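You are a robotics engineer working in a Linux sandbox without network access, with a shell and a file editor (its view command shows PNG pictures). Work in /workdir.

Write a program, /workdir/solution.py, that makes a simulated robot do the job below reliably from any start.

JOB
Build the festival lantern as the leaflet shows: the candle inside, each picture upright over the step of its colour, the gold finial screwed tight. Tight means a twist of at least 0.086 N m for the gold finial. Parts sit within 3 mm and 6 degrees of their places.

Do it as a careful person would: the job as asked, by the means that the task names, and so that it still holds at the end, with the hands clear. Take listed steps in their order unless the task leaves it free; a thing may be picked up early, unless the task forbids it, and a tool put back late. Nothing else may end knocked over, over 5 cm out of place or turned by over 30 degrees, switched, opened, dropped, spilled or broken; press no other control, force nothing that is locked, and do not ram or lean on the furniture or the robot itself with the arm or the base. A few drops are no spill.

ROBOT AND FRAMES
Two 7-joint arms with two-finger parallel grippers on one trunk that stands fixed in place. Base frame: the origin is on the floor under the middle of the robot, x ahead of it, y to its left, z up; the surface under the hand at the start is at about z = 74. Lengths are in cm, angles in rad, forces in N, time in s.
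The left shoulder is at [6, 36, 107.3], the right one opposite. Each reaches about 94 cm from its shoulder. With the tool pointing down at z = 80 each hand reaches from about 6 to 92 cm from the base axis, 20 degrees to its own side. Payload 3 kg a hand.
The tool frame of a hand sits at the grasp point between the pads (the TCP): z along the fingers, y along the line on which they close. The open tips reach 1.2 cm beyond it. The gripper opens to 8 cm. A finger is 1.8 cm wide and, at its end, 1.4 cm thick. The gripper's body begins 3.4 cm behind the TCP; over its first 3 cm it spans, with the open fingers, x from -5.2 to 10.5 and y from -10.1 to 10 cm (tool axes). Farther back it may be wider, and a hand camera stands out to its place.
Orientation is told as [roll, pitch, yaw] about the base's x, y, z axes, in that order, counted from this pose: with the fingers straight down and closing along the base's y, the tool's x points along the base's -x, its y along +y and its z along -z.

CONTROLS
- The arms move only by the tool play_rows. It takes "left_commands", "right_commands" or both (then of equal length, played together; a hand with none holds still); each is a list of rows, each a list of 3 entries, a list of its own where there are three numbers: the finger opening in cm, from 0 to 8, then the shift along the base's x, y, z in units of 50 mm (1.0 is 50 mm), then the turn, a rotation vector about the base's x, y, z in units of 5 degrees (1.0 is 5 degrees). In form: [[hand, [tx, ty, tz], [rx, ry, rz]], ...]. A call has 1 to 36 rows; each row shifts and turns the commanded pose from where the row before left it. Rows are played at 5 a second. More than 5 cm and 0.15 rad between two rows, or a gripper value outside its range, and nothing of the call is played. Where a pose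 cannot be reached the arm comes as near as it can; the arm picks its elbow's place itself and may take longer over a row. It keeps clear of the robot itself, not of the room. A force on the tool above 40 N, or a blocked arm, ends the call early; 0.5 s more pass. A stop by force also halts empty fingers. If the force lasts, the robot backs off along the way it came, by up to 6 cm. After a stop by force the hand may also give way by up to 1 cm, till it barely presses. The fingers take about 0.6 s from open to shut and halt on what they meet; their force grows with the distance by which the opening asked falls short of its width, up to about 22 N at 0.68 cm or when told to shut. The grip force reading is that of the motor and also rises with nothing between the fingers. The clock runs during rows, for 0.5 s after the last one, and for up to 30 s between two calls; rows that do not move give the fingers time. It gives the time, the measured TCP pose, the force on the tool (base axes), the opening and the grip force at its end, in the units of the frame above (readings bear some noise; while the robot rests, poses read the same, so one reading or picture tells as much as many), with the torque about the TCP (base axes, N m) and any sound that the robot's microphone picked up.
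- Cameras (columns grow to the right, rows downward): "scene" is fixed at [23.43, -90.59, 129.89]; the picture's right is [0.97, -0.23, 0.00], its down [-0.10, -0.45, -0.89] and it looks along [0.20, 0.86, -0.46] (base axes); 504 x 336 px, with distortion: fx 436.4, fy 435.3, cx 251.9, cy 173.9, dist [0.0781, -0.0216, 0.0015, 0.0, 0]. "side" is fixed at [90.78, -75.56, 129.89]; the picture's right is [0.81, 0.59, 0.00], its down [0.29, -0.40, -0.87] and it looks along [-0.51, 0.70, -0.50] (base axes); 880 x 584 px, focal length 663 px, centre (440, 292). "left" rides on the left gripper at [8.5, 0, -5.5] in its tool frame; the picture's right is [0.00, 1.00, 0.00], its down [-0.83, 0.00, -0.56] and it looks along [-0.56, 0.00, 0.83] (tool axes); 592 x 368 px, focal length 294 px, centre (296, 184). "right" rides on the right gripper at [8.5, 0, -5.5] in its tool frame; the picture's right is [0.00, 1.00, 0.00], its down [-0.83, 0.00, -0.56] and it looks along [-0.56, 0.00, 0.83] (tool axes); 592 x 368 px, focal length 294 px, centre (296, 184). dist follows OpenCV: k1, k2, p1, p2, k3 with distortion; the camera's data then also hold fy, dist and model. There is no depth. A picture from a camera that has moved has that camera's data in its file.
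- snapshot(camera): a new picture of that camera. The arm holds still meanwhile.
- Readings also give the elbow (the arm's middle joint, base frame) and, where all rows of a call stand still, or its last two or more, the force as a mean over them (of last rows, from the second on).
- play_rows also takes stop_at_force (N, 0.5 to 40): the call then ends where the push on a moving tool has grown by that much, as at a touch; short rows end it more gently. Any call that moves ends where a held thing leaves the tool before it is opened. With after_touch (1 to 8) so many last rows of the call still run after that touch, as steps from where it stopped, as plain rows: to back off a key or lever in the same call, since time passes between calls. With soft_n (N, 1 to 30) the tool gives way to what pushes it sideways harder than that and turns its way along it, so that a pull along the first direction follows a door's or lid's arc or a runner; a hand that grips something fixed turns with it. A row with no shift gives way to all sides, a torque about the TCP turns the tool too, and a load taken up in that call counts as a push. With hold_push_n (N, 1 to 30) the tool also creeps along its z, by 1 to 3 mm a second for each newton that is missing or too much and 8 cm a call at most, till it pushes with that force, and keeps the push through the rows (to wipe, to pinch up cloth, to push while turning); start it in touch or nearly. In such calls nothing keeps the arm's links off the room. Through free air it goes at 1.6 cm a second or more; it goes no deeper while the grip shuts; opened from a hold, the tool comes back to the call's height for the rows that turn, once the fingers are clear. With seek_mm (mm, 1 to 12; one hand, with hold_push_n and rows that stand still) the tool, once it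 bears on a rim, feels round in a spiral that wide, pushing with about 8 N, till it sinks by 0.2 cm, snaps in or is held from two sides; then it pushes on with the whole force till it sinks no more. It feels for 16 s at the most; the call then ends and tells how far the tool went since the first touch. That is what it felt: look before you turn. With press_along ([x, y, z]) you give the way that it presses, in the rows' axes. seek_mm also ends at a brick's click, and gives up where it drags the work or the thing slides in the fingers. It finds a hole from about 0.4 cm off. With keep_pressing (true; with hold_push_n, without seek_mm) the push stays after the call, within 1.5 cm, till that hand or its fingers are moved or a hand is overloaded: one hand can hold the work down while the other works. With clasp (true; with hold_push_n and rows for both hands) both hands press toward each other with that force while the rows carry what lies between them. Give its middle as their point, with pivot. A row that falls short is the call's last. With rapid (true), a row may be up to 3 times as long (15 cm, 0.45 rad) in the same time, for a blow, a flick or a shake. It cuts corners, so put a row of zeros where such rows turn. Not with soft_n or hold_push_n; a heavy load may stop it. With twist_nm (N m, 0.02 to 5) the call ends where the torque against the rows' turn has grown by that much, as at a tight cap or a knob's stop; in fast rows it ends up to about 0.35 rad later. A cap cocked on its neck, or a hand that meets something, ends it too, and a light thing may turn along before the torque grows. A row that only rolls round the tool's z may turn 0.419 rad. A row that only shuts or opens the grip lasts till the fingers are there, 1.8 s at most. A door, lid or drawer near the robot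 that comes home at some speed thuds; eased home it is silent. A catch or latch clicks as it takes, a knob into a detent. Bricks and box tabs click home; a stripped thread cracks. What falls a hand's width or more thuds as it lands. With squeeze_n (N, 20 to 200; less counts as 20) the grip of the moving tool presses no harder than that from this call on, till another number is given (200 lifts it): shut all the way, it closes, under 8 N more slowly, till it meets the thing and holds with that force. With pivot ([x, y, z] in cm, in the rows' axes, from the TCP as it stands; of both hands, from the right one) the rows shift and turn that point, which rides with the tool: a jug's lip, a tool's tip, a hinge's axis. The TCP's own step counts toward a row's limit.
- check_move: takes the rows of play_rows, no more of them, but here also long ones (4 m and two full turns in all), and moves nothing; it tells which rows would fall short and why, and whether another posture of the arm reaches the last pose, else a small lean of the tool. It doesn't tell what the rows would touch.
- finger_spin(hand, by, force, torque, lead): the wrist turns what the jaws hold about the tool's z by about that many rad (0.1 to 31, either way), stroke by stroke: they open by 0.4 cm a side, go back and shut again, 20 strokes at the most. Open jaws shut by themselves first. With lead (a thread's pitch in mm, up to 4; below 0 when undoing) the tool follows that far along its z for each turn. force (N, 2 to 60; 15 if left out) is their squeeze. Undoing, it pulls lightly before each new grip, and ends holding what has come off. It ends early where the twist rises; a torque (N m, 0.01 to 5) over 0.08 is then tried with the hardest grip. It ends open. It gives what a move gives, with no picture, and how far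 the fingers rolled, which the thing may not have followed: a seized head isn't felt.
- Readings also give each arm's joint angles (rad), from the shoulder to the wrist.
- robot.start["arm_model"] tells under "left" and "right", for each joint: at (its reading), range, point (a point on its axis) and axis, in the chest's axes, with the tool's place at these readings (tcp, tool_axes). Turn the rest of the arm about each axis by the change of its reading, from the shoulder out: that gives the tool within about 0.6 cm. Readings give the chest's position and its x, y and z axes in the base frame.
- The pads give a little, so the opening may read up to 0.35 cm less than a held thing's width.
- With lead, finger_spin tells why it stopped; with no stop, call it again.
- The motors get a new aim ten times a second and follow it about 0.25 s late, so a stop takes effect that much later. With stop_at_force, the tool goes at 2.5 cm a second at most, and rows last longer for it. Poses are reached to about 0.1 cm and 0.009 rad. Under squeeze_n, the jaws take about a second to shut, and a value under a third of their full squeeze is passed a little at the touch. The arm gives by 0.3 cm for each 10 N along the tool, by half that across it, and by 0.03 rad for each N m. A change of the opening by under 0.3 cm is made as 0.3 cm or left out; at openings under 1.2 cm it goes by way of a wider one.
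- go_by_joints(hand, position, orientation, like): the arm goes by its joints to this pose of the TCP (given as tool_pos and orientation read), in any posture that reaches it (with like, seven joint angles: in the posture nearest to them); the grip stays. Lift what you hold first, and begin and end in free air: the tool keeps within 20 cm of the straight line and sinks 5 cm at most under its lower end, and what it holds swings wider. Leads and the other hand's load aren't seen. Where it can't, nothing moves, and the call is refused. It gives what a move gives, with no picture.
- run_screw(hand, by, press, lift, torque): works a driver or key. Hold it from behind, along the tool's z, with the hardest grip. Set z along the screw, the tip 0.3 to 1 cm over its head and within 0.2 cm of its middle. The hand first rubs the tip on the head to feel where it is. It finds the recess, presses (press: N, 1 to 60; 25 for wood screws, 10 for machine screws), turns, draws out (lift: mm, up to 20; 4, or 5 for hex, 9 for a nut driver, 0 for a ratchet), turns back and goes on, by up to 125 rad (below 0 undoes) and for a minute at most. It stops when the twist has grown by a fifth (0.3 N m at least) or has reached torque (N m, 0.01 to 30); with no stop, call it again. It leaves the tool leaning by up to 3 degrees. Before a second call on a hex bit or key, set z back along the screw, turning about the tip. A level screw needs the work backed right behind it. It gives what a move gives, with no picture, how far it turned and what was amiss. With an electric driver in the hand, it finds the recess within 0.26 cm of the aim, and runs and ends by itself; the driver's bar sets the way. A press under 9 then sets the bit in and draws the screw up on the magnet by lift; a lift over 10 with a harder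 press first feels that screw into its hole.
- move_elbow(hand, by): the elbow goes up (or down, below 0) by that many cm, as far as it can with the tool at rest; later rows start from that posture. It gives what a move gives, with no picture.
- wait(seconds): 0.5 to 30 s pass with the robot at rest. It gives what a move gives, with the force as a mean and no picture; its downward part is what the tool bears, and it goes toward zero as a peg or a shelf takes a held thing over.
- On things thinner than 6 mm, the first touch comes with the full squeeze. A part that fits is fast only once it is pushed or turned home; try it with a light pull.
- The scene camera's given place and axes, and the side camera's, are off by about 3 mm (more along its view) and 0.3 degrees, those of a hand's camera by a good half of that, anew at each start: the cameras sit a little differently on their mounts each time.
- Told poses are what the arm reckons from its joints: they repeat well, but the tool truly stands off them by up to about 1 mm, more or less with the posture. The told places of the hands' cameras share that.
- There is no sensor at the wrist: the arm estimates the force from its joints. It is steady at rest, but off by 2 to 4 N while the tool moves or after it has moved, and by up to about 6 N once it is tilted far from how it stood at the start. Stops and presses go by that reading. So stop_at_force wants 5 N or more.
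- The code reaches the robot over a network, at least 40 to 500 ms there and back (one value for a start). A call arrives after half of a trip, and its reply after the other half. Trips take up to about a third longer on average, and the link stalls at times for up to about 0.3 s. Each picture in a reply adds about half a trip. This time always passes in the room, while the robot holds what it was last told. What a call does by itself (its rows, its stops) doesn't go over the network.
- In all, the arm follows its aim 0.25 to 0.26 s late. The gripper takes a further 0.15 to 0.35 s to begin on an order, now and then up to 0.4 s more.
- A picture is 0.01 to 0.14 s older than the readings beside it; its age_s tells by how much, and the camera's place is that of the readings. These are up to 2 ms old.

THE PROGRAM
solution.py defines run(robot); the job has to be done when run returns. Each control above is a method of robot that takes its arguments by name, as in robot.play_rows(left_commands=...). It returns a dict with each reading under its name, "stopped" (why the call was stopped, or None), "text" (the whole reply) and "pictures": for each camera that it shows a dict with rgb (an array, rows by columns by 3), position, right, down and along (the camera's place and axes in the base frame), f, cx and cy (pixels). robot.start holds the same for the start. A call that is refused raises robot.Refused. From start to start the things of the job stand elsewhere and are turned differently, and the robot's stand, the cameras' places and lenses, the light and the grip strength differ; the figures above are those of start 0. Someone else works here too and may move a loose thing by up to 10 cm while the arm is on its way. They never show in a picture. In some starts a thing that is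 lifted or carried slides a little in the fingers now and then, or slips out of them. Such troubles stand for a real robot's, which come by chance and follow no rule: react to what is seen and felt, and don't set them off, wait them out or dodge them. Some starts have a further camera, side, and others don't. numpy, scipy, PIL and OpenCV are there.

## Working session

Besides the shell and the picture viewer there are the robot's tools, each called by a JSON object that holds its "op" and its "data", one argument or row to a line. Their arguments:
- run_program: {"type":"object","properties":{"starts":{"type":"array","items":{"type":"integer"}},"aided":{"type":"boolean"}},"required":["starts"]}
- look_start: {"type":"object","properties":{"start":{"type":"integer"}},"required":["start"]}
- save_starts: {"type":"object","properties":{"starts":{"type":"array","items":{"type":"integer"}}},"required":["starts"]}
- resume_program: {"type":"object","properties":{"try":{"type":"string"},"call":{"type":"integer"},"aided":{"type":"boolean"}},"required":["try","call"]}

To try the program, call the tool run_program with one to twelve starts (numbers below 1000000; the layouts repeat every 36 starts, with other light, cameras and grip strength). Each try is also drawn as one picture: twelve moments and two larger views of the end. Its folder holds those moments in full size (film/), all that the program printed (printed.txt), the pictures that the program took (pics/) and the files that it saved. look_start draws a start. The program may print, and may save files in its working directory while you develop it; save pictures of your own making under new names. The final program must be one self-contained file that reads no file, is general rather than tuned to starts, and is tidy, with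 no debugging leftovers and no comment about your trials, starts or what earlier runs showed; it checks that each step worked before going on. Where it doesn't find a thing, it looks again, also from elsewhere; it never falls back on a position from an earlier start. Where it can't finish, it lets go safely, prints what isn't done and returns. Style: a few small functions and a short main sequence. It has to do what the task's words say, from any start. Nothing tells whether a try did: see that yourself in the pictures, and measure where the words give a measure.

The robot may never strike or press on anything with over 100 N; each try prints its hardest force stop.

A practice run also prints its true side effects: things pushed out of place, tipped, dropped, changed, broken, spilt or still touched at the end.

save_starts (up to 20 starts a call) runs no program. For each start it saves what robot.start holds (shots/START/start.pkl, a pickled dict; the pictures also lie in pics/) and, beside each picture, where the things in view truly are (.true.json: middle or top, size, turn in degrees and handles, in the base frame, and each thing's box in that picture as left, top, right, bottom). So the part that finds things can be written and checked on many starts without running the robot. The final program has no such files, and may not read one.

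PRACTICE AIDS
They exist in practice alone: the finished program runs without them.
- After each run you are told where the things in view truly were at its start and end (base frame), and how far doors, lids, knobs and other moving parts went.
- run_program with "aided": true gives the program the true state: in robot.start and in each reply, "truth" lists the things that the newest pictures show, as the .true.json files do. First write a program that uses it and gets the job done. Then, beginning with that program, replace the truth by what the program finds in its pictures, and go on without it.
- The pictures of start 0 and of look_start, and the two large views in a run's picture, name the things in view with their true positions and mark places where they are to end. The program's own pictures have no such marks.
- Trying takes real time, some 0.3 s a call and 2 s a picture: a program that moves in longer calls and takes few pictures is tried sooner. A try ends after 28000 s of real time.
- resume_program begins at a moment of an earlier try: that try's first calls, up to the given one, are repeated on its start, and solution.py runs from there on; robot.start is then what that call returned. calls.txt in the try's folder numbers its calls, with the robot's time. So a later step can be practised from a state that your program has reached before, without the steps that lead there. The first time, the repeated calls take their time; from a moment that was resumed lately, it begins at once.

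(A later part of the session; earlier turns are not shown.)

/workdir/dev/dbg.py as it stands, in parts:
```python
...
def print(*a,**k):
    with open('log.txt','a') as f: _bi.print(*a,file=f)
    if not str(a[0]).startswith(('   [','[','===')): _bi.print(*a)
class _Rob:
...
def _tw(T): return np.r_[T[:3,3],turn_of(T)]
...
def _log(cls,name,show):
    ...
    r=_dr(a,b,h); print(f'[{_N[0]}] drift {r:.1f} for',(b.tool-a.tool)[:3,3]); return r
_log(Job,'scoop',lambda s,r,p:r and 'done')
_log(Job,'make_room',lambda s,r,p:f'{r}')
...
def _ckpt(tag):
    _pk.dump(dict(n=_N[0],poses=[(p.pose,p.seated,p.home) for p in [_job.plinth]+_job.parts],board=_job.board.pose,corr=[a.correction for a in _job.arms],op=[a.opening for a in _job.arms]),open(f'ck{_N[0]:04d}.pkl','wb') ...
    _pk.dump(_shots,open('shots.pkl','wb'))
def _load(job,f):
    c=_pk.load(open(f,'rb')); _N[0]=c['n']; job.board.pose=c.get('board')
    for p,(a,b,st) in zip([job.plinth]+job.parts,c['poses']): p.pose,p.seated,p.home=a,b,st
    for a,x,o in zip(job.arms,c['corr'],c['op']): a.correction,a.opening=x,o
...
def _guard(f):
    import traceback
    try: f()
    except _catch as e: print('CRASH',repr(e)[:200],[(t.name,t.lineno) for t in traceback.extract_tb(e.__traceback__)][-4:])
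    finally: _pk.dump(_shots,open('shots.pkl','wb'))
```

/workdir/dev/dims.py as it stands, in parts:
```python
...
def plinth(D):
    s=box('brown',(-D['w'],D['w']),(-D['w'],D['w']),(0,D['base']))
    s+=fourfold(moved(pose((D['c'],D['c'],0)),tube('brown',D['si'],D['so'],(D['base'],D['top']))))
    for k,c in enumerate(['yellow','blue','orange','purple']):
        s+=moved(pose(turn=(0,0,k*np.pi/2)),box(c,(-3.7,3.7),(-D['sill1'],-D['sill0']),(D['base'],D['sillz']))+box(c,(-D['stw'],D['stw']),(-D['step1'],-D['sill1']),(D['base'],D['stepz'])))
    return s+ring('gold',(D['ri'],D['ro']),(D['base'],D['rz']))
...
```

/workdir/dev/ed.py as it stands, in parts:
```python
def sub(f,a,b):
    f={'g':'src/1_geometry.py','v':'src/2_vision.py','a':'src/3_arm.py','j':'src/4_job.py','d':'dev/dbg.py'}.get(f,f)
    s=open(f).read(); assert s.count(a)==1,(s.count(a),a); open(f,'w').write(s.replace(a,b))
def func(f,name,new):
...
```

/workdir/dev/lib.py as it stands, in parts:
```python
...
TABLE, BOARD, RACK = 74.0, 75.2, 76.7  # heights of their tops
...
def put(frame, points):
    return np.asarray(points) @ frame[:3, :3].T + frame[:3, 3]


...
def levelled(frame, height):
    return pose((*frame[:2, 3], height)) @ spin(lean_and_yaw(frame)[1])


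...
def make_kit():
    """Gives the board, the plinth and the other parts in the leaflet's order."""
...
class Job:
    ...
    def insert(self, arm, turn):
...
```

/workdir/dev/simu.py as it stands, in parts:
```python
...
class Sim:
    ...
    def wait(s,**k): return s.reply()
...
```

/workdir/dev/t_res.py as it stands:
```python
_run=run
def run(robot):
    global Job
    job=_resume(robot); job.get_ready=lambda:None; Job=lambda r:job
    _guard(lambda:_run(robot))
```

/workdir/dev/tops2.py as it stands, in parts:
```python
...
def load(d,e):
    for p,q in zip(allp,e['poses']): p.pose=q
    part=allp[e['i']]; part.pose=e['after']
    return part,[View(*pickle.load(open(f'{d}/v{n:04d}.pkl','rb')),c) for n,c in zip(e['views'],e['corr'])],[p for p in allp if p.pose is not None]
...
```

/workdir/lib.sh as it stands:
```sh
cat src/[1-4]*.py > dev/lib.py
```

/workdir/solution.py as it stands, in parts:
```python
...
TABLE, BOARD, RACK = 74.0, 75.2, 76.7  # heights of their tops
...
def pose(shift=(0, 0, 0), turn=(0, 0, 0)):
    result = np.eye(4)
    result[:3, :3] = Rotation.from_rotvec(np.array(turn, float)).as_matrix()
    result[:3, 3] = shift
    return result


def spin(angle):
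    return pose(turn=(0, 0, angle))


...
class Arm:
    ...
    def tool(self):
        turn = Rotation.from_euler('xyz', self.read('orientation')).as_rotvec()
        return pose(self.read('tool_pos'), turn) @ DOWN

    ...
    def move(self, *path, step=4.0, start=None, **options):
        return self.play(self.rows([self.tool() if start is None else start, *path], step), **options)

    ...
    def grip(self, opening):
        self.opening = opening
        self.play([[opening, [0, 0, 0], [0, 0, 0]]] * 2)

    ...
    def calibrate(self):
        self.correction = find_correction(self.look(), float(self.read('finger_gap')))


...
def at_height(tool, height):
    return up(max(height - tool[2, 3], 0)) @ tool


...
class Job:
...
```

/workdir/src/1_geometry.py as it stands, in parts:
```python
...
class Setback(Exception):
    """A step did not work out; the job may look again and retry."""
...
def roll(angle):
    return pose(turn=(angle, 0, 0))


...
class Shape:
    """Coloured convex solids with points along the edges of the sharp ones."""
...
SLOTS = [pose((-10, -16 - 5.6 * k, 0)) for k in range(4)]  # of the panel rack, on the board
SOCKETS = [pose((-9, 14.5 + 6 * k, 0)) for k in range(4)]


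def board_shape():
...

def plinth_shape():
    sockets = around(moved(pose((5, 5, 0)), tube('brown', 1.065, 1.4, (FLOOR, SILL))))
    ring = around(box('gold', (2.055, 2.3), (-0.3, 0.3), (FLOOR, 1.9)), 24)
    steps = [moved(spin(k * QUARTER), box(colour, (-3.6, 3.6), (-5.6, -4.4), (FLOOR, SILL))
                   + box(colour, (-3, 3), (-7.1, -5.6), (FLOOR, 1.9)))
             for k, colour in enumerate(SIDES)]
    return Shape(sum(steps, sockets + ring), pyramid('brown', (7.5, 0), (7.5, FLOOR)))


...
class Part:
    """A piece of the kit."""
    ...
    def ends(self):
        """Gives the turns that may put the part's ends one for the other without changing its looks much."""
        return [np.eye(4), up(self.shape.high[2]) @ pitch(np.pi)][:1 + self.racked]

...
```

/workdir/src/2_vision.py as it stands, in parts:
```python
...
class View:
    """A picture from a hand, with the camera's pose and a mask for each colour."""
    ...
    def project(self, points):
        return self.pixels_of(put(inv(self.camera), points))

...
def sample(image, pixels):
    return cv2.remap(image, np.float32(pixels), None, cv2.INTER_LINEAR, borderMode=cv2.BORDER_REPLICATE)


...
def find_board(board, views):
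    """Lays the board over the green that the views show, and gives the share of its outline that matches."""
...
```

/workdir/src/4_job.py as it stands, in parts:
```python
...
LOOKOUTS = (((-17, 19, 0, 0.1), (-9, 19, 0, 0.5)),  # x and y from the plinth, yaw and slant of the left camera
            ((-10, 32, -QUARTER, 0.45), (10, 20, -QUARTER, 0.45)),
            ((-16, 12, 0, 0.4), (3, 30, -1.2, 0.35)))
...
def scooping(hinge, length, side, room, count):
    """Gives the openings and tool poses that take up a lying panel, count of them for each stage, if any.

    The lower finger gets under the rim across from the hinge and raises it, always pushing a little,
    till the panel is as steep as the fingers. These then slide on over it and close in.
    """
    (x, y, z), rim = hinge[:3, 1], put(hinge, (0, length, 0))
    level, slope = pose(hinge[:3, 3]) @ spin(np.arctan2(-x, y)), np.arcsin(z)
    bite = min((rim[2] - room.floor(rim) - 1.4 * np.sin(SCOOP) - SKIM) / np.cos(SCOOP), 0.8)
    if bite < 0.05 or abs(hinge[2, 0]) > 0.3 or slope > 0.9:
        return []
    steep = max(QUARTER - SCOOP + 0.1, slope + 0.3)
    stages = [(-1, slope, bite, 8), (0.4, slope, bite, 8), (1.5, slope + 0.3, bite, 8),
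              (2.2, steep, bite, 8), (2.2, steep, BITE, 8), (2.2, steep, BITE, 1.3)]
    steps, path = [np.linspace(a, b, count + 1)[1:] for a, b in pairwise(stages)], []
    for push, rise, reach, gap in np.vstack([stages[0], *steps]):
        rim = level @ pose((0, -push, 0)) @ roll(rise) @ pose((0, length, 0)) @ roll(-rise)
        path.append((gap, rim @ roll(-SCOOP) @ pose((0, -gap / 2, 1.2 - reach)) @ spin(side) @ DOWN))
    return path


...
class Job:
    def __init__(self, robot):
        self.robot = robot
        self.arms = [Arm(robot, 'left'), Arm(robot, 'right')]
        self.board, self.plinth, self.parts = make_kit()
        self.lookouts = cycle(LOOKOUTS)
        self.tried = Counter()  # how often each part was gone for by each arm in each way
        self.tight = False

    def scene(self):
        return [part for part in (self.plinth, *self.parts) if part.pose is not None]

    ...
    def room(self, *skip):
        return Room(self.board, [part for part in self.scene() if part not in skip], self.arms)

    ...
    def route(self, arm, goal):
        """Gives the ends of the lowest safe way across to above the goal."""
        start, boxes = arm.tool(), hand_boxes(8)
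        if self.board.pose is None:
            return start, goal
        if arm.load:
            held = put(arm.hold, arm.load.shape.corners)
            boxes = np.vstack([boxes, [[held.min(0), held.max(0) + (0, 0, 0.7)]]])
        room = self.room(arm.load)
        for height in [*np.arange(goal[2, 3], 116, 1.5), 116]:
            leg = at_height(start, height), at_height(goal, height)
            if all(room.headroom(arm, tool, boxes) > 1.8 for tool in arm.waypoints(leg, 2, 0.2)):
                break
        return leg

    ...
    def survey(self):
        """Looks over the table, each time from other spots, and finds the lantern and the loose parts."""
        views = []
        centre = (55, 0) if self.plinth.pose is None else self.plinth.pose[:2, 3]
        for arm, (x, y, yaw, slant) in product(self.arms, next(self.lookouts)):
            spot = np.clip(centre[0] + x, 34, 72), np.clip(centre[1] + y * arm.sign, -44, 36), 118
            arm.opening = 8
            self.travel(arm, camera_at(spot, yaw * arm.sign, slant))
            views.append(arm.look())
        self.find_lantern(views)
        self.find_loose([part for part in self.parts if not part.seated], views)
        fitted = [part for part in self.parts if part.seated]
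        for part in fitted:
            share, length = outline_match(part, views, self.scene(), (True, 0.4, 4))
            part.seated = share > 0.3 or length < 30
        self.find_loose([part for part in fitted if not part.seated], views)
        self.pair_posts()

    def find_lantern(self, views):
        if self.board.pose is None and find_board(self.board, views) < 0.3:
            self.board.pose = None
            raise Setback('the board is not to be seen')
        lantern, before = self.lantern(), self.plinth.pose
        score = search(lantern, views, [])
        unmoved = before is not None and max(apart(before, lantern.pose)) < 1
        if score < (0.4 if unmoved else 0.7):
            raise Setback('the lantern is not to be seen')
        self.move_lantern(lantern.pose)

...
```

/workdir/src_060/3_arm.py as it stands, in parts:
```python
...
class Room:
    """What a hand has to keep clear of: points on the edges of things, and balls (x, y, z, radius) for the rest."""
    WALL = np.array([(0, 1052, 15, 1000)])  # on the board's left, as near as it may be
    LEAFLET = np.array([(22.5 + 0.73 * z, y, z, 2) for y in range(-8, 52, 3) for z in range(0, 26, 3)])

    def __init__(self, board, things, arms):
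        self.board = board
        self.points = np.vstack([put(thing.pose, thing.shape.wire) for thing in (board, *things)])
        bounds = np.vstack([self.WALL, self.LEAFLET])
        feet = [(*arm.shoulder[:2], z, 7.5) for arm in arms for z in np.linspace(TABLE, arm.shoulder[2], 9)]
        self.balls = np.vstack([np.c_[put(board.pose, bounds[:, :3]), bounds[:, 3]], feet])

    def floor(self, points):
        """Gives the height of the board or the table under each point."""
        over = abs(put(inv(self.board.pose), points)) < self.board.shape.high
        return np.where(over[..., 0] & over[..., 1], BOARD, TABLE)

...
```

```bash
cd /workdir; cat > res2.sh <<'E'
# res2.sh "x,y,yawdeg" "seated indices" "astray indices" [tail]: dev program that resumes a clean run
sh lib.sh
cat src/[1-4]*.py dev/dbg.py > solution.py
python - "$1" "$2" "$3" >> solution.py <<'PY'
import sys,base64,pickle
print(f"_PL=({sys.argv[1]}); _SE=[{sys.argv[2]}]; _AS=[{sys.argv[3]}]")
print(f"_AM={base64.b64encode(pickle.dumps(pickle.load(open('shots/0/start.pkl','rb'))['arm_model']))!r}")
PY
cat dev/hd2.py ${4:-dev/t_res.py} >> solution.py
E
cat > dev/hd2.py <<'E'
def _resume(robot):
    import base64
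    r=_Rob(robot); r.start=dict(robot.start); r.start.update({k:v for k,v in robot.wait(seconds=0.5).items() if k!='pictures'})
    if 'arm_model' not in r.start: r.start['arm_model']=_pk.loads(base64.b64decode(_AM))
    job=Job(r)
    for a in job.arms: a.move(at_height(a.tool(),110)); a.grip(8); a.calibrate()
    job.plinth.pose=pose((*_PL[:2],BOARD))@spin(np.radians(_PL[2]))
    for k in _SE: p=job.parts[k]; p.seated=True; p.pose=job.plinth.pose@p.seat; p.home=np.eye(4)
    for k in _AS: job.parts[k].home=np.eye(4)
    return job
E
cat > dev/t_r3.py <<'E'
_run=run
def run(robot):
    global Job,TRIES
    TRIES=2
    job=_resume(robot); job.get_ready=lambda:None; Job=lambda r:job
    _guard(lambda:_run(robot))
E
sh res2.sh "54.3,2.6,87" "0,1,2,3,4,6" "5" dev/t_r3.py
```

```text
(no output)
```

{"op": "resume_program", "data": {
  "try": "064_start47",
  "call": 256
}}

```text
start 47: the program ran to its end; ended at 681 s after 59 calls; force stops 0; side effects: none; picture: runs/065_start47/film.png
truly, at the start (base frame, cm): lantern plinth middle [54.3, 2.6, 76.4], turned 87.0 degrees; battery candle middle [31.5, -1.9, 77.8], turned 98.0 degrees; lantern post middle [38.7, 42.1, 81.4], turned -91.0 degrees; lantern post middle [38.7, 36.1, 81.4], turned -91.0 degrees; lantern post middle [38.6, 30.1, 81.4], turned -91.0 degrees; lantern post middle [38.5, 24.1, 81.4], turned -91.0 degrees; yellow picture panel middle [37.3, -6.3, 80.4], turned -1.0 degrees; blue picture panel middle [37.2, -11.9, 80.4], turned -1.0 degrees; orange picture panel middle [37.2, -17.5, 80.4], turned -1.0 degrees; purple picture panel middle [37.1, -23.1, 80.4], turned -1.0 degrees; top frame middle [53.3, 24.0, 79.3], turned -80.0 degrees; large roof middle [58.6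, -18.9, 76.7], turned 2.0 degrees; small roof middle [58.9, 44.5, 76.6], turned -101.0 degrees; gold finial middle [28.9, 21.8, 76.2], turned 143.0 degrees; green craft board middle [47.4, 9.6, 75.3], turned -91.0 degrees; lantern leaflet middle [81.7, 25.4, 87.3], turned -76.0 degrees
truly, at the end (base frame, cm): lantern plinth middle [54.3, 2.6, 76.4], turned 87.0 degrees; battery candle middle [54.2, 2.7, 79.5], turned 63.0 degrees; lantern post middle [49.5, 7.9, 82.8], turned 177.0 degrees; lantern post middle [59.5, 7.4, 82.8], turned -93.0 degrees; lantern post middle [49.1, -2.1, 82.8], turned -93.0 degrees; lantern post middle [59.0, -2.6, 82.8], turned -93.0 degrees; yellow picture panel middle [37.3, -6.3, 80.4], turned -1.0 degrees; blue picture panel middle [37.2, -11.9, 80.4], turned -1.0 degrees; orange picture panel middle [49.3, 2.9, 82.8], turned 88.0 degrees; purple picture panel middle [38.0, -18.0, 76.7], turned 89.0 degrees; top frame middle [53.3, 24.0, 79.3], turned -80.0 degrees; large roof middle [58.6, -18.9, 76.7], turned 2.0 degrees; small roof middle [58.9, 44.5, 76.6], turned -101.0 degrees; gold finial middle [28.9, 21.8, 76.2], turned 142.0 degrees
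Setback: the fingers missed the purple panel.
Setback: the fingers missed the purple panel.
Not done: these parts are not in their places: purple panel, blue panel, yellow panel, top frame, large roof, small roof, finial.
Not done: the finial is not tight.
```

```bash
cd /workdir; cut -c1-170 runs/065_start47/log.txt | grep -v "fit lantern"
```

```text
[3] calibrate [-0.123  0.174  0.     0.     0.     0.   ]
[6] calibrate [ 0.027 -0.108  0.258  0.     0.     0.   ]
   [16] fit board d=[ 0.016 -0.353 -0.029 -0.     0.001 -0.013] out=0.71/278 det=0.52/1201
   [16] fit board d=[ 0.003 -0.001 -0.02   0.     0.001 -0.001] out=0.70/278 det=0.54/1225
   [16] search lantern 1.39 at [54.303  2.829 82.096] tilt 0.1 yaw 87.5
   [16] search large roof 1.67 at [ 58.628 -18.865  76.556] tilt 0.2 yaw 2.0
   [16] search top frame 1.73 at [53.494 24.112 79.444] tilt 0.4 yaw 9.4
   [16] search small roof 1.19 at [59.579 45.344 75.468] tilt 0.2 yaw 78.6
   [16] search finial 1.46 at [28.775 21.771 76.415] tilt 27.2 yaw 2.5
   [16] search purple panel 1.11 at [ 38.179 -17.959  76.845] tilt 85.6 yaw -92.6
   [16] search blue panel 1.29 at [ 37.125 -11.873  80.472] tilt 0.3 yaw 179.6
   [16] search yellow panel 1.57 at [37.485 -6.177 80.391] tilt 0.3 yaw 179.4
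=== checkpoint 16 survey
   [20] search purple panel 1.49 at [ 38.258 -18.006  76.995] tilt 89.5 yaw -91.6
   [20] fit board d=[-0.13  -0.098 -0.007  0.001  0.     0.004] out=0.92/54 det=0.48/294
[20] inspect purple panel at [ 38.258 -18.006  76.995] tilt 90 slope 1 board [47.388  9.55  75.2    0.     0.    -0.011]
[20] plan purple panel: none
[20] scooping length 10.5 slope 0.01 across [-1.     0.004] z 796.6
   [25] STOP stopped in row 15 (right hand): the force on the tool changed by as much as was asked; the [([-1.3, 0.9, 0.4], [34.9, -18.02, 79.5])] None
[26] trace from z 796.4 to 797.6 f [-1.3  0.9  0.4]
[31] lift SETBACK the fingers missed the purple panel
[31] scoop SETBACK the fingers missed the purple panel
[31] retrieve SETBACK the fingers missed the purple panel
[31] install SETBACK the fingers missed the purple panel
Setback: the fingers missed the purple panel.
   [33] swing right [1.4, -34.9, 139.61] moved 0.04
   [42] search lantern 1.47 at [54.331  2.593 82.2  ] tilt 0.1 yaw 87.2
   [42] search large roof 1.62 at [ 58.554 -18.972  76.785] tilt 0.2 yaw 92.0
   [42] search top frame 1.66 at [53.419 23.933 79.419] tilt 0.2 yaw 9.7
   [42] search small roof 1.17 at [59.256 44.771 77.342] tilt 11.5 yaw 172.9
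   [42] search finial 1.70 at [ 38.716 -15.278  77.002] tilt 0.0 yaw 19.8
   [42] search purple panel 1.64 at [ 39.918 -18.209  76.871] tilt 89.7 yaw -104.1
   [42] search blue panel 1.32 at [ 37.258 -11.986  80.669] tilt 0.3 yaw -0.3
   [42] search yellow panel 1.68 at [37.326 -6.45  80.631] tilt 0.4 yaw -0.3
=== checkpoint 42 survey
   [46] search purple panel 1.68 at [ 39.894 -18.114  76.89 ] tilt 89.8 yaw -104.3
   [46] fit board d=[-0.034  0.056 -0.013  0.001 -0.     0.001] out=0.93/83 det=0.63/370
[46] inspect purple panel at [ 39.894 -18.114  76.89 ] tilt 90 slope 14 board [47.355  9.606 75.2    0.     0.    -0.009]
[46] plan purple panel: none
[46] scooping length 10.5 slope -0.00 across [ 1.    -0.011] z 795.8
   [51] STOP stopped in row 15 (right hand): the force on the tool changed by as much as was asked; the [([-1.1, -0.1, 3.9], [43.29, -18.11, 79.49])] None
[52] trace from z 796.2 to 797.4 f [-1.1 -0.1  3.9]
[57] lift SETBACK the fingers missed the purple panel
[57] scoop SETBACK the fingers missed the purple panel
[57] retrieve SETBACK the fingers missed the purple panel
[57] install SETBACK the fingers missed the purple panel
Setback: the fingers missed the purple panel.
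Not done: these parts are not in their places: purple panel, blue panel, yellow panel, top frame, large roof, small roof, finial.
Not done: the finial is not tight.
```

View /workdir/runs/064_start53/film.png

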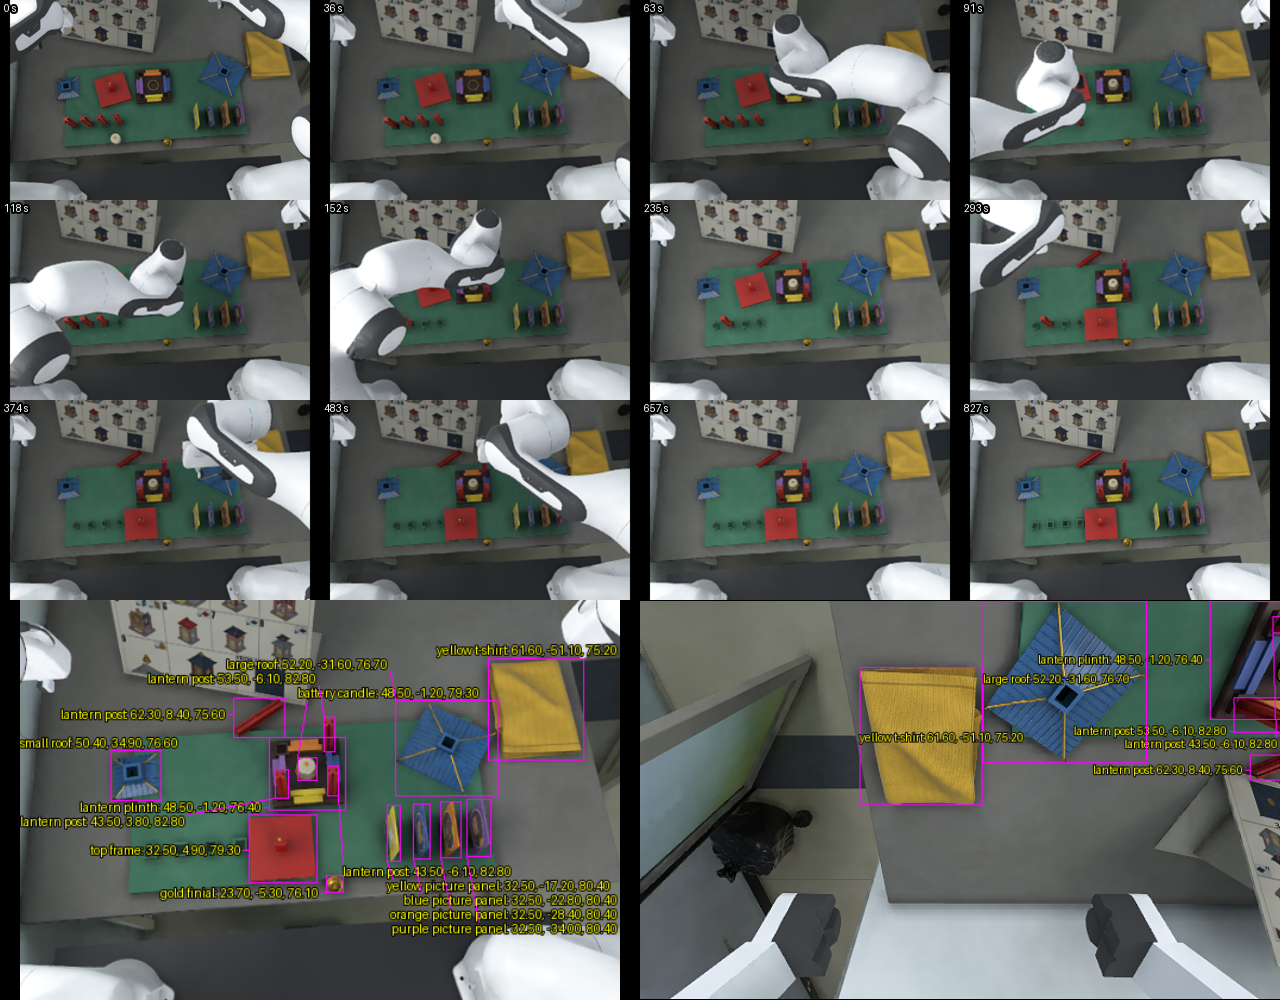

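View /workdir/runs/064_start54/film.png

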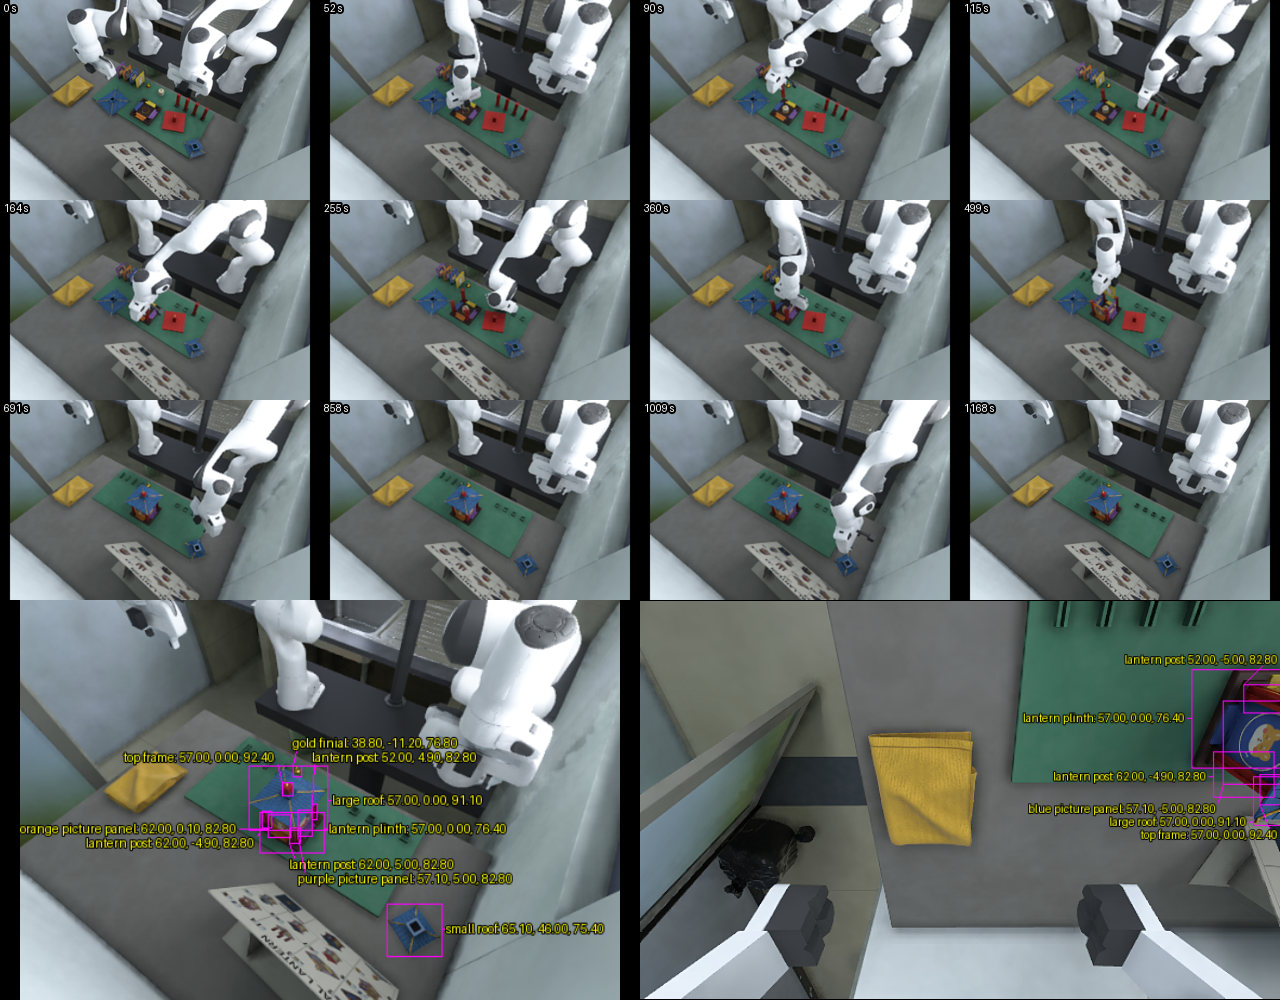

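```bash
cd /workdir; ls shots | tr '\n' ' '; ls shots/3 shots/3/pics; python - <<'E'
import json,glob,numpy as np
for s in range(36):
    th={}
    for f in glob.glob(f'shots/{s}/pics/*.true.json'):
        d=json.load(open(f)); d=d.get('things',d) if isinstance(d,dict) else d
        for t in d: th[t['name']]=t
    if s==3: print(th.keys(), th.get('lantern leaflet'))
    b=th.get('green craft board'); l=th.get('lantern leaflet'); ts=th.get('yellow t-shirt')
    c=lambda t: t and np.round(t.get('centre',t.get('middle')),1)[:2]
    print(s,c(b),b and b['yaw'],'leaf',c(l),l and l['yaw'],(c(l)-c(b)).round(1) if b and l else '','shirt',c(ts))
E
```

```text
0 1 10 11 12 13 14 15 16 17 18 19 2 20 21 22 23 24 25 26 27 28 29 3 30 31 32 33 34 35 4 5 6 7 8 9 shots/3:
pics
start.pkl

shots/3/pics:
000_left.json
000_left.png
000_left.true.json
000_right.json
000_right.png
000_right.true.json
000_scene.json
000_scene.png
000_scene.true.json
000_side.json
000_side.png
000_side.true.json
0 [42.5 -6.2] -90.0 leaf [78.1 18.6] -82.0 [35.6 24.8] shirt None
1 None None leaf [81.7 16.1] -75.0  shirt [ 61.6 -51.1]
2 [62.1 -0.4] -89.0 leaf [97.5 22.4] -78.0 [35.4 22.8] shirt None
dict_keys(['lantern plinth', 'battery candle', 'lantern post', 'yellow picture panel', 'blue picture panel', 'orange picture panel', 'purple picture panel', 'top frame', 'large roof', 'small roof', 'gold finial', 'lantern leaflet', 'green craft board']) {'name': 'lantern leaflet', 'centre': [80.1, 17.1, 87.3], 'size': [42.0, 19.3, 26.5], 'yaw': -86.0, 'tilt': 0, 'foot_top_z': [74.0, 100.5], 'box': [37, 91, 505, 368]}
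3 [41.8 -6. ] -90.0 leaf [80.1 17.1] -86.0 [38.3 23.1] shirt None
4 [48.1 -6. ] -90.0 leaf [84.2 17.3] -110.0 [36.1 23.3] shirt None
5 [62.6 -1.8] -91.0 leaf [98.8 23. ] -74.0 [36.2 24.8] shirt None
6 [42.5  3.8] -90.0 leaf [75.2 27.5] -85.0 [32.7 23.7] shirt None
7 [45.9  3.5] -89.0 leaf [80.3 30.3] -99.0 [34.4 26.8] shirt None
8 [61.7 -3.1] -92.0 leaf [93.4 24.9] -88.0 [31.7 28. ] shirt None
9 [51.1  0.3] -89.0 leaf None None  shirt None
10 [47.8  2.3] -90.0 leaf [84.6 27.6] -94.0 [36.8 25.3] shirt None
11 [47.4  9.6] -91.0 leaf None None  shirt None
12 [47.5 -6.2] -90.0 leaf [84.7 20.4] -78.0 [37.2 26.6] shirt None
13 [47.5  3.8] -90.0 leaf [83.3 25.4] -100.0 [35.8 21.6] shirt None
14 [47.5 -6.2] -90.0 leaf [78.2 12.8] -89.0 [30.7 19. ] shirt None
15 [42.5 -6.2] -90.0 leaf [73.7  8.1] -86.0 [31.2 14.3] shirt None
16 [53.1 -1.8] -90.0 leaf [87.2 21.2] -105.0 [34.1 23. ] shirt None
17 None None leaf [79.8 15.8] -105.0  shirt [ 61.6 -51.2]
18 None None leaf [87.5 27.1] -96.0  shirt [ 71.6 -51.2]
19 [52.4 -2.8] -91.0 leaf [90.2 18.7] -96.0 [37.8 21.5] shirt None
20 [42.1 -0.8] -90.0 leaf [75.8 25.1] -92.0 [33.7 25.9] shirt None
21 [62.5 -1.2] -90.0 leaf None None  shirt [ 81.6 -51.2]
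22 [46.3  3.9] -91.0 leaf [82.5 26.9] -81.0 [36.2 23. ] shirt None
23 [52.1 -5.1] -90.0 leaf [83.  21.9] -88.0 [30.9 27. ] shirt None
24 [52.5 -1.2] -90.0 leaf [82.9 30.7] -87.0 [30.4 31.9] shirt None
25 [62.2 -2.9] -91.0 leaf None None  shirt None
26 [46.5 -5.3] -88.0 leaf [84.8 10. ] -83.0 [38.3 15.3] shirt None
27 [47.5 -1.2] -90.0 leaf None None  shirt [ 66.6 -51.2]
28 [41.7 -7.7] -89.0 leaf [81.  11.3] -85.0 [39.3 19. ] shirt None
29 None None leaf [81.7 13.6] -81.0  shirt [ 61.6 -56.1]
30 [62.5 -1.2] -90.0 leaf [94.  25.4] -81.0 [31.5 26.6] shirt None
31 [42.5  0. ] -90.0 leaf None None  shirt [ 61.6 -51.1]
32 [47.   2.2] -92.0 leaf [78.7 36. ] -97.0 [31.7 33.8] shirt None
33 [42.6 -7.2] -91.0 leaf [72.4 13.3] -92.0 [29.8 20.5] shirt None
34 [47.7 -4.3] -91.0 leaf [82. 11.] -76.0 [34.3 15.3] shirt [ 66.6 -56.2]
35 None None leaf [80.9 20.9] -75.0  shirt [ 66.6 -51.1]
```

```bash
cd /workdir; python - <<'E'
import glob,pickle,cv2,numpy as np
ims=[]
for s in (10,12,23,28,32,36,38,39,40,41,43,27):
    fs=sorted(glob.glob(f'runs/060_start{s}/v*.pkl'))[2:4]
    for f in fs:
        im=cv2.resize(np.array(pickle.load(open(f,'rb'))[0]['rgb']),(320,199),interpolation=cv2.INTER_AREA); cv2.putText(im,f'{s} {f[-7:-4]}',(5,20),0,.6,(255,0,0),2); ims.append(im)
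cv2.imwrite('dev/a.png',np.vstack([np.hstack(ims[k:k+4]) for k in range(0,len(ims),4)])[...,::-1])
E
```

```text
(no output)
```

View /workdir/dev/a.png

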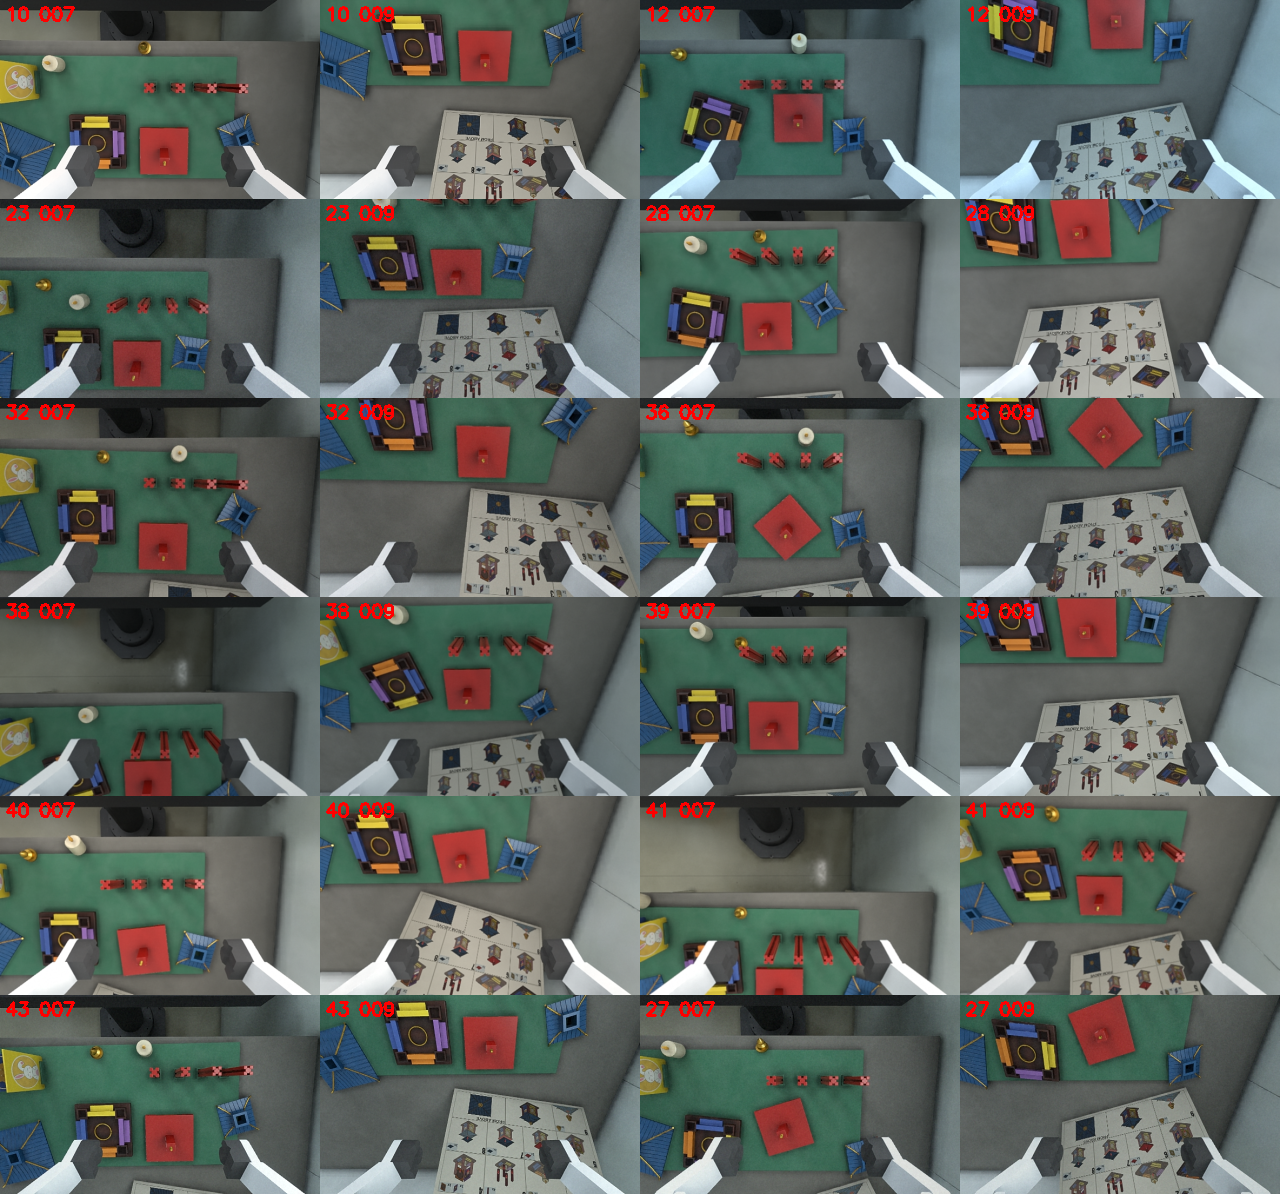

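```bash
cd /workdir; cat >> src/2_vision.py <<'E'


def palest(places, rim, inward, views):
    """Gives the one of the places at which a sheet looks palest inside its rim, against what lies outside."""
    inner, outer = (np.array([put(place, rim + way * inward) for place in places]) for way in (1, -1))
    steps = 0
    for view in views:
        grey = np.log(cv2.GaussianBlur(view.image.mean(2), (0, 0), 1.5) + 5)
        a, b = view.project(inner), view.project(outer)
        steps += (sample(grey, a) - sample(grey, b)).clip(-0.3, 0.6) * sample(view.clear, a) * sample(view.clear, b)
    return places[steps.sum(1).argmax()]


def find_bounds(board, views):
    """Gives balls (x, y, z, radius) that stand for the wall on the board's left and for the leaflet behind it."""
    table = levelled(board.pose, TABLE)
    wall = palest([table @ pose((0, y, 0)) for y in range(45, 70)], np.outer(range(25), (1, 0, 0)), (0, 1.5, 0), views)
    sheet = np.array([(0.73 * z, y, z) for z in range(0, 28, 3) for y in range(-21, 22, 3)])
    rim = sheet[(sheet[:, 2] == 0) ^ ((abs(sheet[:, 1]) == 21) & (sheet[:, 2] < 16))]
    inward = np.where(rim[:, 2:] == 0, (0.8, 0, 0), rim[:, 1:2] / 21 * (0, -0.8, 0))
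    spots, turns = product(range(17, 35), range(8, 40), [0]), [spin(yaw) for yaw in np.arange(-0.45, 0.46, 0.03)]
    leaflet = palest([table @ spot @ turn for spot, turn in product(map(pose, spots), turns)], rim, inward, views)
    return np.vstack([[*put(wall, (0, 998.5, 15)), 1000], np.insert(put(leaflet, sheet), 3, 2, axis=1)])
E
sed -i 's/^def palest(places, rim, inward, views):$/def palest(places, rim, inward, views):/; s/rim + way \* inward) for place in places\])/rim + np.multiply(way, inward)) for place in places])/' src/2_vision.py; sh lib.sh; cat > dev/h9.py <<'E'
import sys,glob,re,pickle,json,time
sys.path.insert(0,'dev')
import numpy as np
np.set_printoptions(precision=1,suppress=True,linewidth=200)
import lib as L
from lib import *
for run in sorted(glob.glob('runs/060*')+glob.glob('runs/058*')+glob.glob('runs/047*')):
    s=int(run.split('start')[1])%36; th={}
    for f in glob.glob(f'shots/{s}/pics/*.true.json'):
        d=json.load(open(f)); d=d.get('things',d) if isinstance(d,dict) else d
        for t in d: th[t['name']]=t
    c=pickle.load(open(sorted(glob.glob(run+'/ck*.pkl'))[0],'rb')); board=make_kit()[0]; board.pose=c['board']
    views=[View(*pickle.load(open(f,'rb')),c['corr'][k//2]) for k,f in enumerate(sorted(glob.glob(run+'/v*.pkl'))[2:6])]
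    t0=time.process_time(); b=find_bounds(board,views); t0=time.process_time()-t0
    sh=b[1:,:3]; mid=sh[sh[:,2]<99].mean(0); e=sh[14]-sh[0]; l=th.get('lantern leaflet')
    wy=b[0,1]-998.5*board.pose[1,1]
    print(run[5:],f'wall {wy:.1f} rel {wy-board.pose[1,3]:.0f} leaflet',mid,round(np.degrees(np.arctan2(e[1],e[0]))-180),l and (mid[:2]-l['centre'][:2],l['yaw']),f'{t0:.1f}s')
E
python dev/h9.py
```

```text
047_start101 wall 52.8 rel 57 leaflet [81.5 14.  86. ] -80 (array([-0.2,  0.4]), -81.0) 0.4s
047_start104 wall 62.1 rel 60 leaflet [77.7 36.5 86. ] -97 (array([-1. ,  0.5]), -97.0) 0.3s
047_start72 wall 53.9 rel 60 leaflet [77.2 19.  86. ] -82 (array([-0.9,  0.4]), -82.0) 0.3s
047_start73 wall 57.5 rel 60 leaflet [80.6 16.3 86. ] -75 (array([-1.1,  0.2]), -75.0) 0.4s
047_start75 wall 52.9 rel 59 leaflet [79.8 16.8 86. ] -85 (array([-0.3, -0.3]), -86.0) 0.3s
047_start80 wall 59.0 rel 62 leaflet [93.2 24.  86. ] -86 (array([-0.2, -0.9]), -88.0) 0.3s
047_start85 wall 62.9 rel 59 leaflet [83.2 25.4 86. ] -100 (array([-0.1, -0. ]), -100.0) 0.4s
047_start93 wall 57.8 rel 59 leaflet [95.  26.7 86. ] -104 None 0.3s
058_start10 wall 62.4 rel 60 leaflet [83.4 27.8 86. ] -93 (array([-1.2,  0.2]), -94.0) 0.3s
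058_start12 wall 52.8 rel 59 leaflet [84.1 20.6 86. ] -78 (array([-0.6,  0.2]), -78.0) 0.4s
058_start15 wall 52.8 rel 59 leaflet [73.2  7.7 86. ] -85 (array([-0.5, -0.4]), -86.0) 0.4s
058_start16 wall 58.2 rel 60 leaflet [86.5 20.8 86. ] -106 (array([-0.7, -0.4]), -105.0) 0.3s
058_start17 wall 57.8 rel 59 leaflet [79.1 15.5 86. ] -105 (array([-0.7, -0.3]), -105.0) 0.4s
058_start18 wall 58.0 rel 58 leaflet [86.5 26.5 86. ] -95 (array([-1. , -0.6]), -96.0) 0.4s
058_start20 wall 58.2 rel 59 leaflet [74.7 25.1 86. ] -91 (array([-1.1, -0. ]), -92.0) 0.4s
058_start22 wall 63.0 rel 59 leaflet [82.2 26.2 86. ] -80 (array([-0.3, -0.7]), -81.0) 0.4s
058_start23 wall 52.9 rel 58 leaflet [81.9 22.3 86. ] -87 (array([-1.1,  0.4]), -88.0) 0.4s
058_start24 wall 57.8 rel 59 leaflet [82.3 30.3 86. ] -87 (array([-0.6, -0.4]), -87.0) 0.4s
058_start26 wall 52.4 rel 58 leaflet [84.9  9.6 86. ] -83 (array([ 0.1, -0.4]), -83.0) 0.4s
058_start27 wall 57.8 rel 59 leaflet [81.9 22.6 86. ] -71 None 0.3s
060_start10 wall 62.4 rel 60 leaflet [83.4 27.8 86. ] -94 (array([-1.2,  0.2]), -94.0) 0.4s
060_start12 wall 52.8 rel 59 leaflet [84.1 20.6 86. ] -78 (array([-0.6,  0.2]), -78.0) 0.4s
060_start23 wall 52.9 rel 58 leaflet [81.9 22.3 86. ] -87 (array([-1.1,  0.4]), -88.0) 0.3s
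060_start27 wall 57.8 rel 59 leaflet [81.9 21.6 86. ] -71 None 0.4s
060_start28 wall 53.3 rel 61 leaflet [80.2 11.6 86. ] -85 (array([-0.8,  0.3]), -85.0) 0.4s
060_start32 wall 63.3 rel 61 leaflet [78.4 36.5 86. ] -98 (array([-0.3,  0.5]), -97.0) 0.4s
060_start36 wall 52.7 rel 59 leaflet [77.2 19.  86. ] -81 (array([-0.9,  0.4]), -82.0) 0.3s
060_start38 wall 57.5 rel 58 leaflet [97.5 21.8 86. ] -77 (array([-0. , -0.6]), -78.0) 0.4s
060_start39 wall 53.0 rel 59 leaflet [79.5 17.  86. ] -85 (array([-0.6, -0.1]), -86.0) 0.3s
060_start40 wall 52.9 rel 59 leaflet [83.2 17.  86. ] -110 (array([-1. , -0.3]), -110.0) 0.3s
060_start41 wall 58.0 rel 60 leaflet [98.4 22.1 86. ] -74 (array([-0.4, -0.9]), -74.0) 0.4s
060_start43 wall 62.5 rel 59 leaflet [80.  31.6 86. ] -99 (array([-0.3,  1.3]), -99.0) 0.4s
```

```bash
cd /workdir; cat > dev/e1.py <<'E'
import sys; sys.path.insert(0,'dev')
from ed import *
sub('g',"def plinth_shape():",'''def leaflet_shape():
    """Gives the leaflet's face, which leans back from its foot, with some room to spare in front of it."""
    face = np.array([(LEAFLET_LEAN * z, y, z) for y, z in product(np.linspace(-21, 21, 29), np.linspace(0, 27, 19))])
    shape = Shape([('paper', np.vstack([face, face - (0.8, 0, 0)]))])
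    shape.wire = face - (0.8, 0, 0)
    return shape


def plinth_shape():''')
sub('g',"SOCKETS = [pose((-9, 14.5 + 6 * k, 0)) for k in range(4)]\n","SOCKETS = [pose((-9, 14.5 + 6 * k, 0)) for k in range(4)]\nLEAFLET_LEAN = 0.73  # back for each cm up\n")
func('v','find_bounds','''
def find_leaflet(board, views):
    """Gives the pose of the leaflet, which stands behind the board."""
    foot = [(0, y, 0) for y in range(-20, 21, 3)]
    sides = [(LEAFLET_LEAN * z, y, z) for y, z in product((-21, 21), range(2, 16, 3))]
    inward = [(0.8, 0, 0)] * len(foot) + [(0, -0.8 * np.sign(y), 0) for _, y, _ in sides]
    spots = [pose(board.pose[:3, 3] + (x, y, TABLE - BOARD)) for x, y in product(range(17, 35), range(8, 40))]
    places = [spot @ turn for spot, turn in product(spots, map(spin, np.linspace(-0.45, 0.45, 31)))]
    return palest(places, np.array(foot + sides), np.array(inward), views)


def find_wall(board, views):
    """Gives the y of the wall on the board's left."""
    places = [pose(board.pose[:3, 3] + (0, y, TABLE - BOARD)) for y in range(45, 70)]
    return palest(places, np.outer(range(25), (1, 0, 0)), np.array((0, 1.5, 0)), views)[1, 3]
''')
sub('v',"rim + np.multiply(way, inward))","rim + way * inward)")
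sub('a','''    WALL = np.array([(0, 1052, 15, 1000)])  # on the board's left, as near as it may be
    LEAFLET = np.array([(22.5 + 0.73 * z, y, z, 2) for y in range(-8, 52, 3) for z in range(0, 26, 3)])
''','')
sub('a',"def __init__(self, board, things, arms):","def __init__(self, board, things, arms, wall):")
sub('a','''        bounds = np.vstack([self.WALL, self.LEAFLET])
''','')
sub('a',"np.vstack([np.c_[put(board.pose, bounds[:, :3]), bounds[:, 3]], feet])","np.array([(50, wall + 9998, 90, 10000), *feet])")
sub('j',"        self.lookouts = cycle(LOOKOUTS)\n","        self.leaflet, self.wall = Part('leaflet', leaflet_shape()), None\n        self.lookouts = cycle(LOOKOUTS)\n")
sub('j',"        return Room(self.board, [part for part in self.scene() if part not in skip], self.arms)",
"        things = [self.leaflet, *(part for part in self.scene() if part not in skip)]\n        return Room(self.board, things, self.arms, self.wall)")
sub('j','"""Gives the ends of the lowest safe way across to above the goal."""','"""Gives the corners of the lowest safe way across to above the goal; the hand turns away from the wall."""')
sub('j',"""            leg = at_height(start, height), at_height(goal, height)
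""","""            ends = at_height(start, height), at_height(goal, height)
            leg = ends[0], *(pose((0, min(self.wall - 13 - end[1, 3], 0), 0)) @ end for end in ends), ends[1]
""")
sub('j',"""        if self.board.pose is None and find_board(self.board, views) < 0.3:
            self.board.pose = None
            raise Setback('the board is not to be seen')
""","")
sub('j',"    def find_lantern(self, views):",'''    def find_surroundings(self, views):
        if find_board(self.board, views) < 0.3:
            self.board.pose = None
            raise Setback('the board is not to be seen')
        self.leaflet.pose, self.wall = find_leaflet(self.board, views), find_wall(self.board, views)

    def find_lantern(self, views):''')
sub('j',"        self.find_lantern(views)\n","        if self.board.pose is None:\n            self.find_surroundings(views)\n        self.find_lantern(views)\n")
sub('j',"""    (x, y, z), rim = hinge[:3, 1], put(hinge, (0, length, 0))
    level, slope = pose(hinge[:3, 3]) @ spin(np.arctan2(-x, y)), np.arcsin(z)
""","""    (x, y, z), rim = hinge[:3, 1], put(hinge, (0, length, 0))
    slope = np.arcsin(min((rim[2] - room.floor(hinge[:3, 3])) / length, 1))
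    level = pose(rim) @ spin(np.arctan2(-x, y)) @ roll(slope) @ pose((0, -length, 0)) @ roll(-slope)
""")
sub('j',"""    till the panel is as steep as the fingers. These then slide on over it and close in.
""","""    till the panel, with its hinge on the floor, is as steep as the fingers. These then slide on over it and close in.
""")
sub('d',"board=_job.board.pose,","board=_job.board.pose,leaflet=_job.leaflet.pose,wall=_job.wall,")
sub('d',"job.board.pose=c.get('board')\n","job.board.pose=c.get('board'); job.wall=c.get('wall',job.board.pose[1,3]+54); job.leaflet.pose=c.get('leaflet',job.board.pose@pose((22,22,-1.2)))\n")
sub('d',"_log(Job,'scoop',","_log(Job,'find_surroundings',lambda s,r,v:f'leaflet {_tw(s.leaflet.pose)} wall {s.wall:.1f}')\n_log(Job,'scoop',")
E
python dev/e1.py; grep -n "def scooping" -A22 src/4_job.py; sed -n '/^class Room/,/def floor/p' src/3_arm.py; grep -n "Room(" src/*.py dev/simu.py; sh mk.sh; OMP_NUM_THREADS=1 S=a timeout 500 python dev/simu.py 3 | tail -5; grep surround runs/sima/log.txt
```

```text
133:def scooping(hinge, length, side, room, count):
134-    """Gives the openings and tool poses that take up a lying panel, count of them for each stage, if any.
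135-
136-    The lower finger gets under the rim across from the hinge and raises it, always pushing a little,
137-    till the panel, with its hinge on the floor, is as steep as the fingers. These then slide on over it and close in.
138-    """
139-    (x, y, z), rim = hinge[:3, 1], put(hinge, (0, length, 0))
140-    slope = np.arcsin(min((rim[2] - room.floor(hinge[:3, 3])) / length, 1))
141-    level = pose(rim) @ spin(np.arctan2(-x, y)) @ roll(slope) @ pose((0, -length, 0)) @ roll(-slope)
142-    bite = min((rim[2] - room.floor(rim) - 1.4 * np.sin(SCOOP) - SKIM) / np.cos(SCOOP), 0.8)
143-    if bite < 0.05 or abs(hinge[2, 0]) > 0.3 or slope > 0.9:
144-        return []
145-    steep = max(QUARTER - SCOOP + 0.1, slope + 0.3)
146-    stages = [(-1, slope, bite, 8), (0.4, slope, bite, 8), (1.5, slope + 0.3, bite, 8),
147-              (2.2, steep, bite, 8), (2.2, steep, BITE, 8), (2.2, steep, BITE, 1.3)]
148-    steps, path = [np.linspace(a, b, count + 1)[1:] for a, b in pairwise(stages)], []
149-    for push, rise, reach, gap in np.vstack([stages[0], *steps]):
150-        rim = level @ pose((0, -push, 0)) @ roll(rise) @ pose((0, length, 0)) @ roll(-rise)
151-        path.append((gap, rim @ roll(-SCOOP) @ pose((0, -gap / 2, 1.2 - reach)) @ spin(side) @ DOWN))
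152-    return path
153-
154-
155-def scooped(panel, rim, side):
class Room:
    """What a hand has to keep clear of: points on the edges of things, and balls (x, y, z, radius) for the rest."""

    def __init__(self, board, things, arms, wall):
        self.board = board
        self.points = np.vstack([put(thing.pose, thing.shape.wire) for thing in (board, *things)])
        feet = [(*arm.shoulder[:2], z, 7.5) for arm in arms for z in np.linspace(TABLE, arm.shoulder[2], 9)]
        self.balls = np.array([(50, wall + 9998, 90, 10000), *feet])

    def floor(self, points):
src/4_job.py:227:        return Room(self.board, things, self.arms, self.wall)
The lantern is built and the finial is tight.
cpu 61
off seat: []
[12] find_surroundings leaflet [58.898  1.998 74.     0.     0.     0.   ] wall 55.0
```

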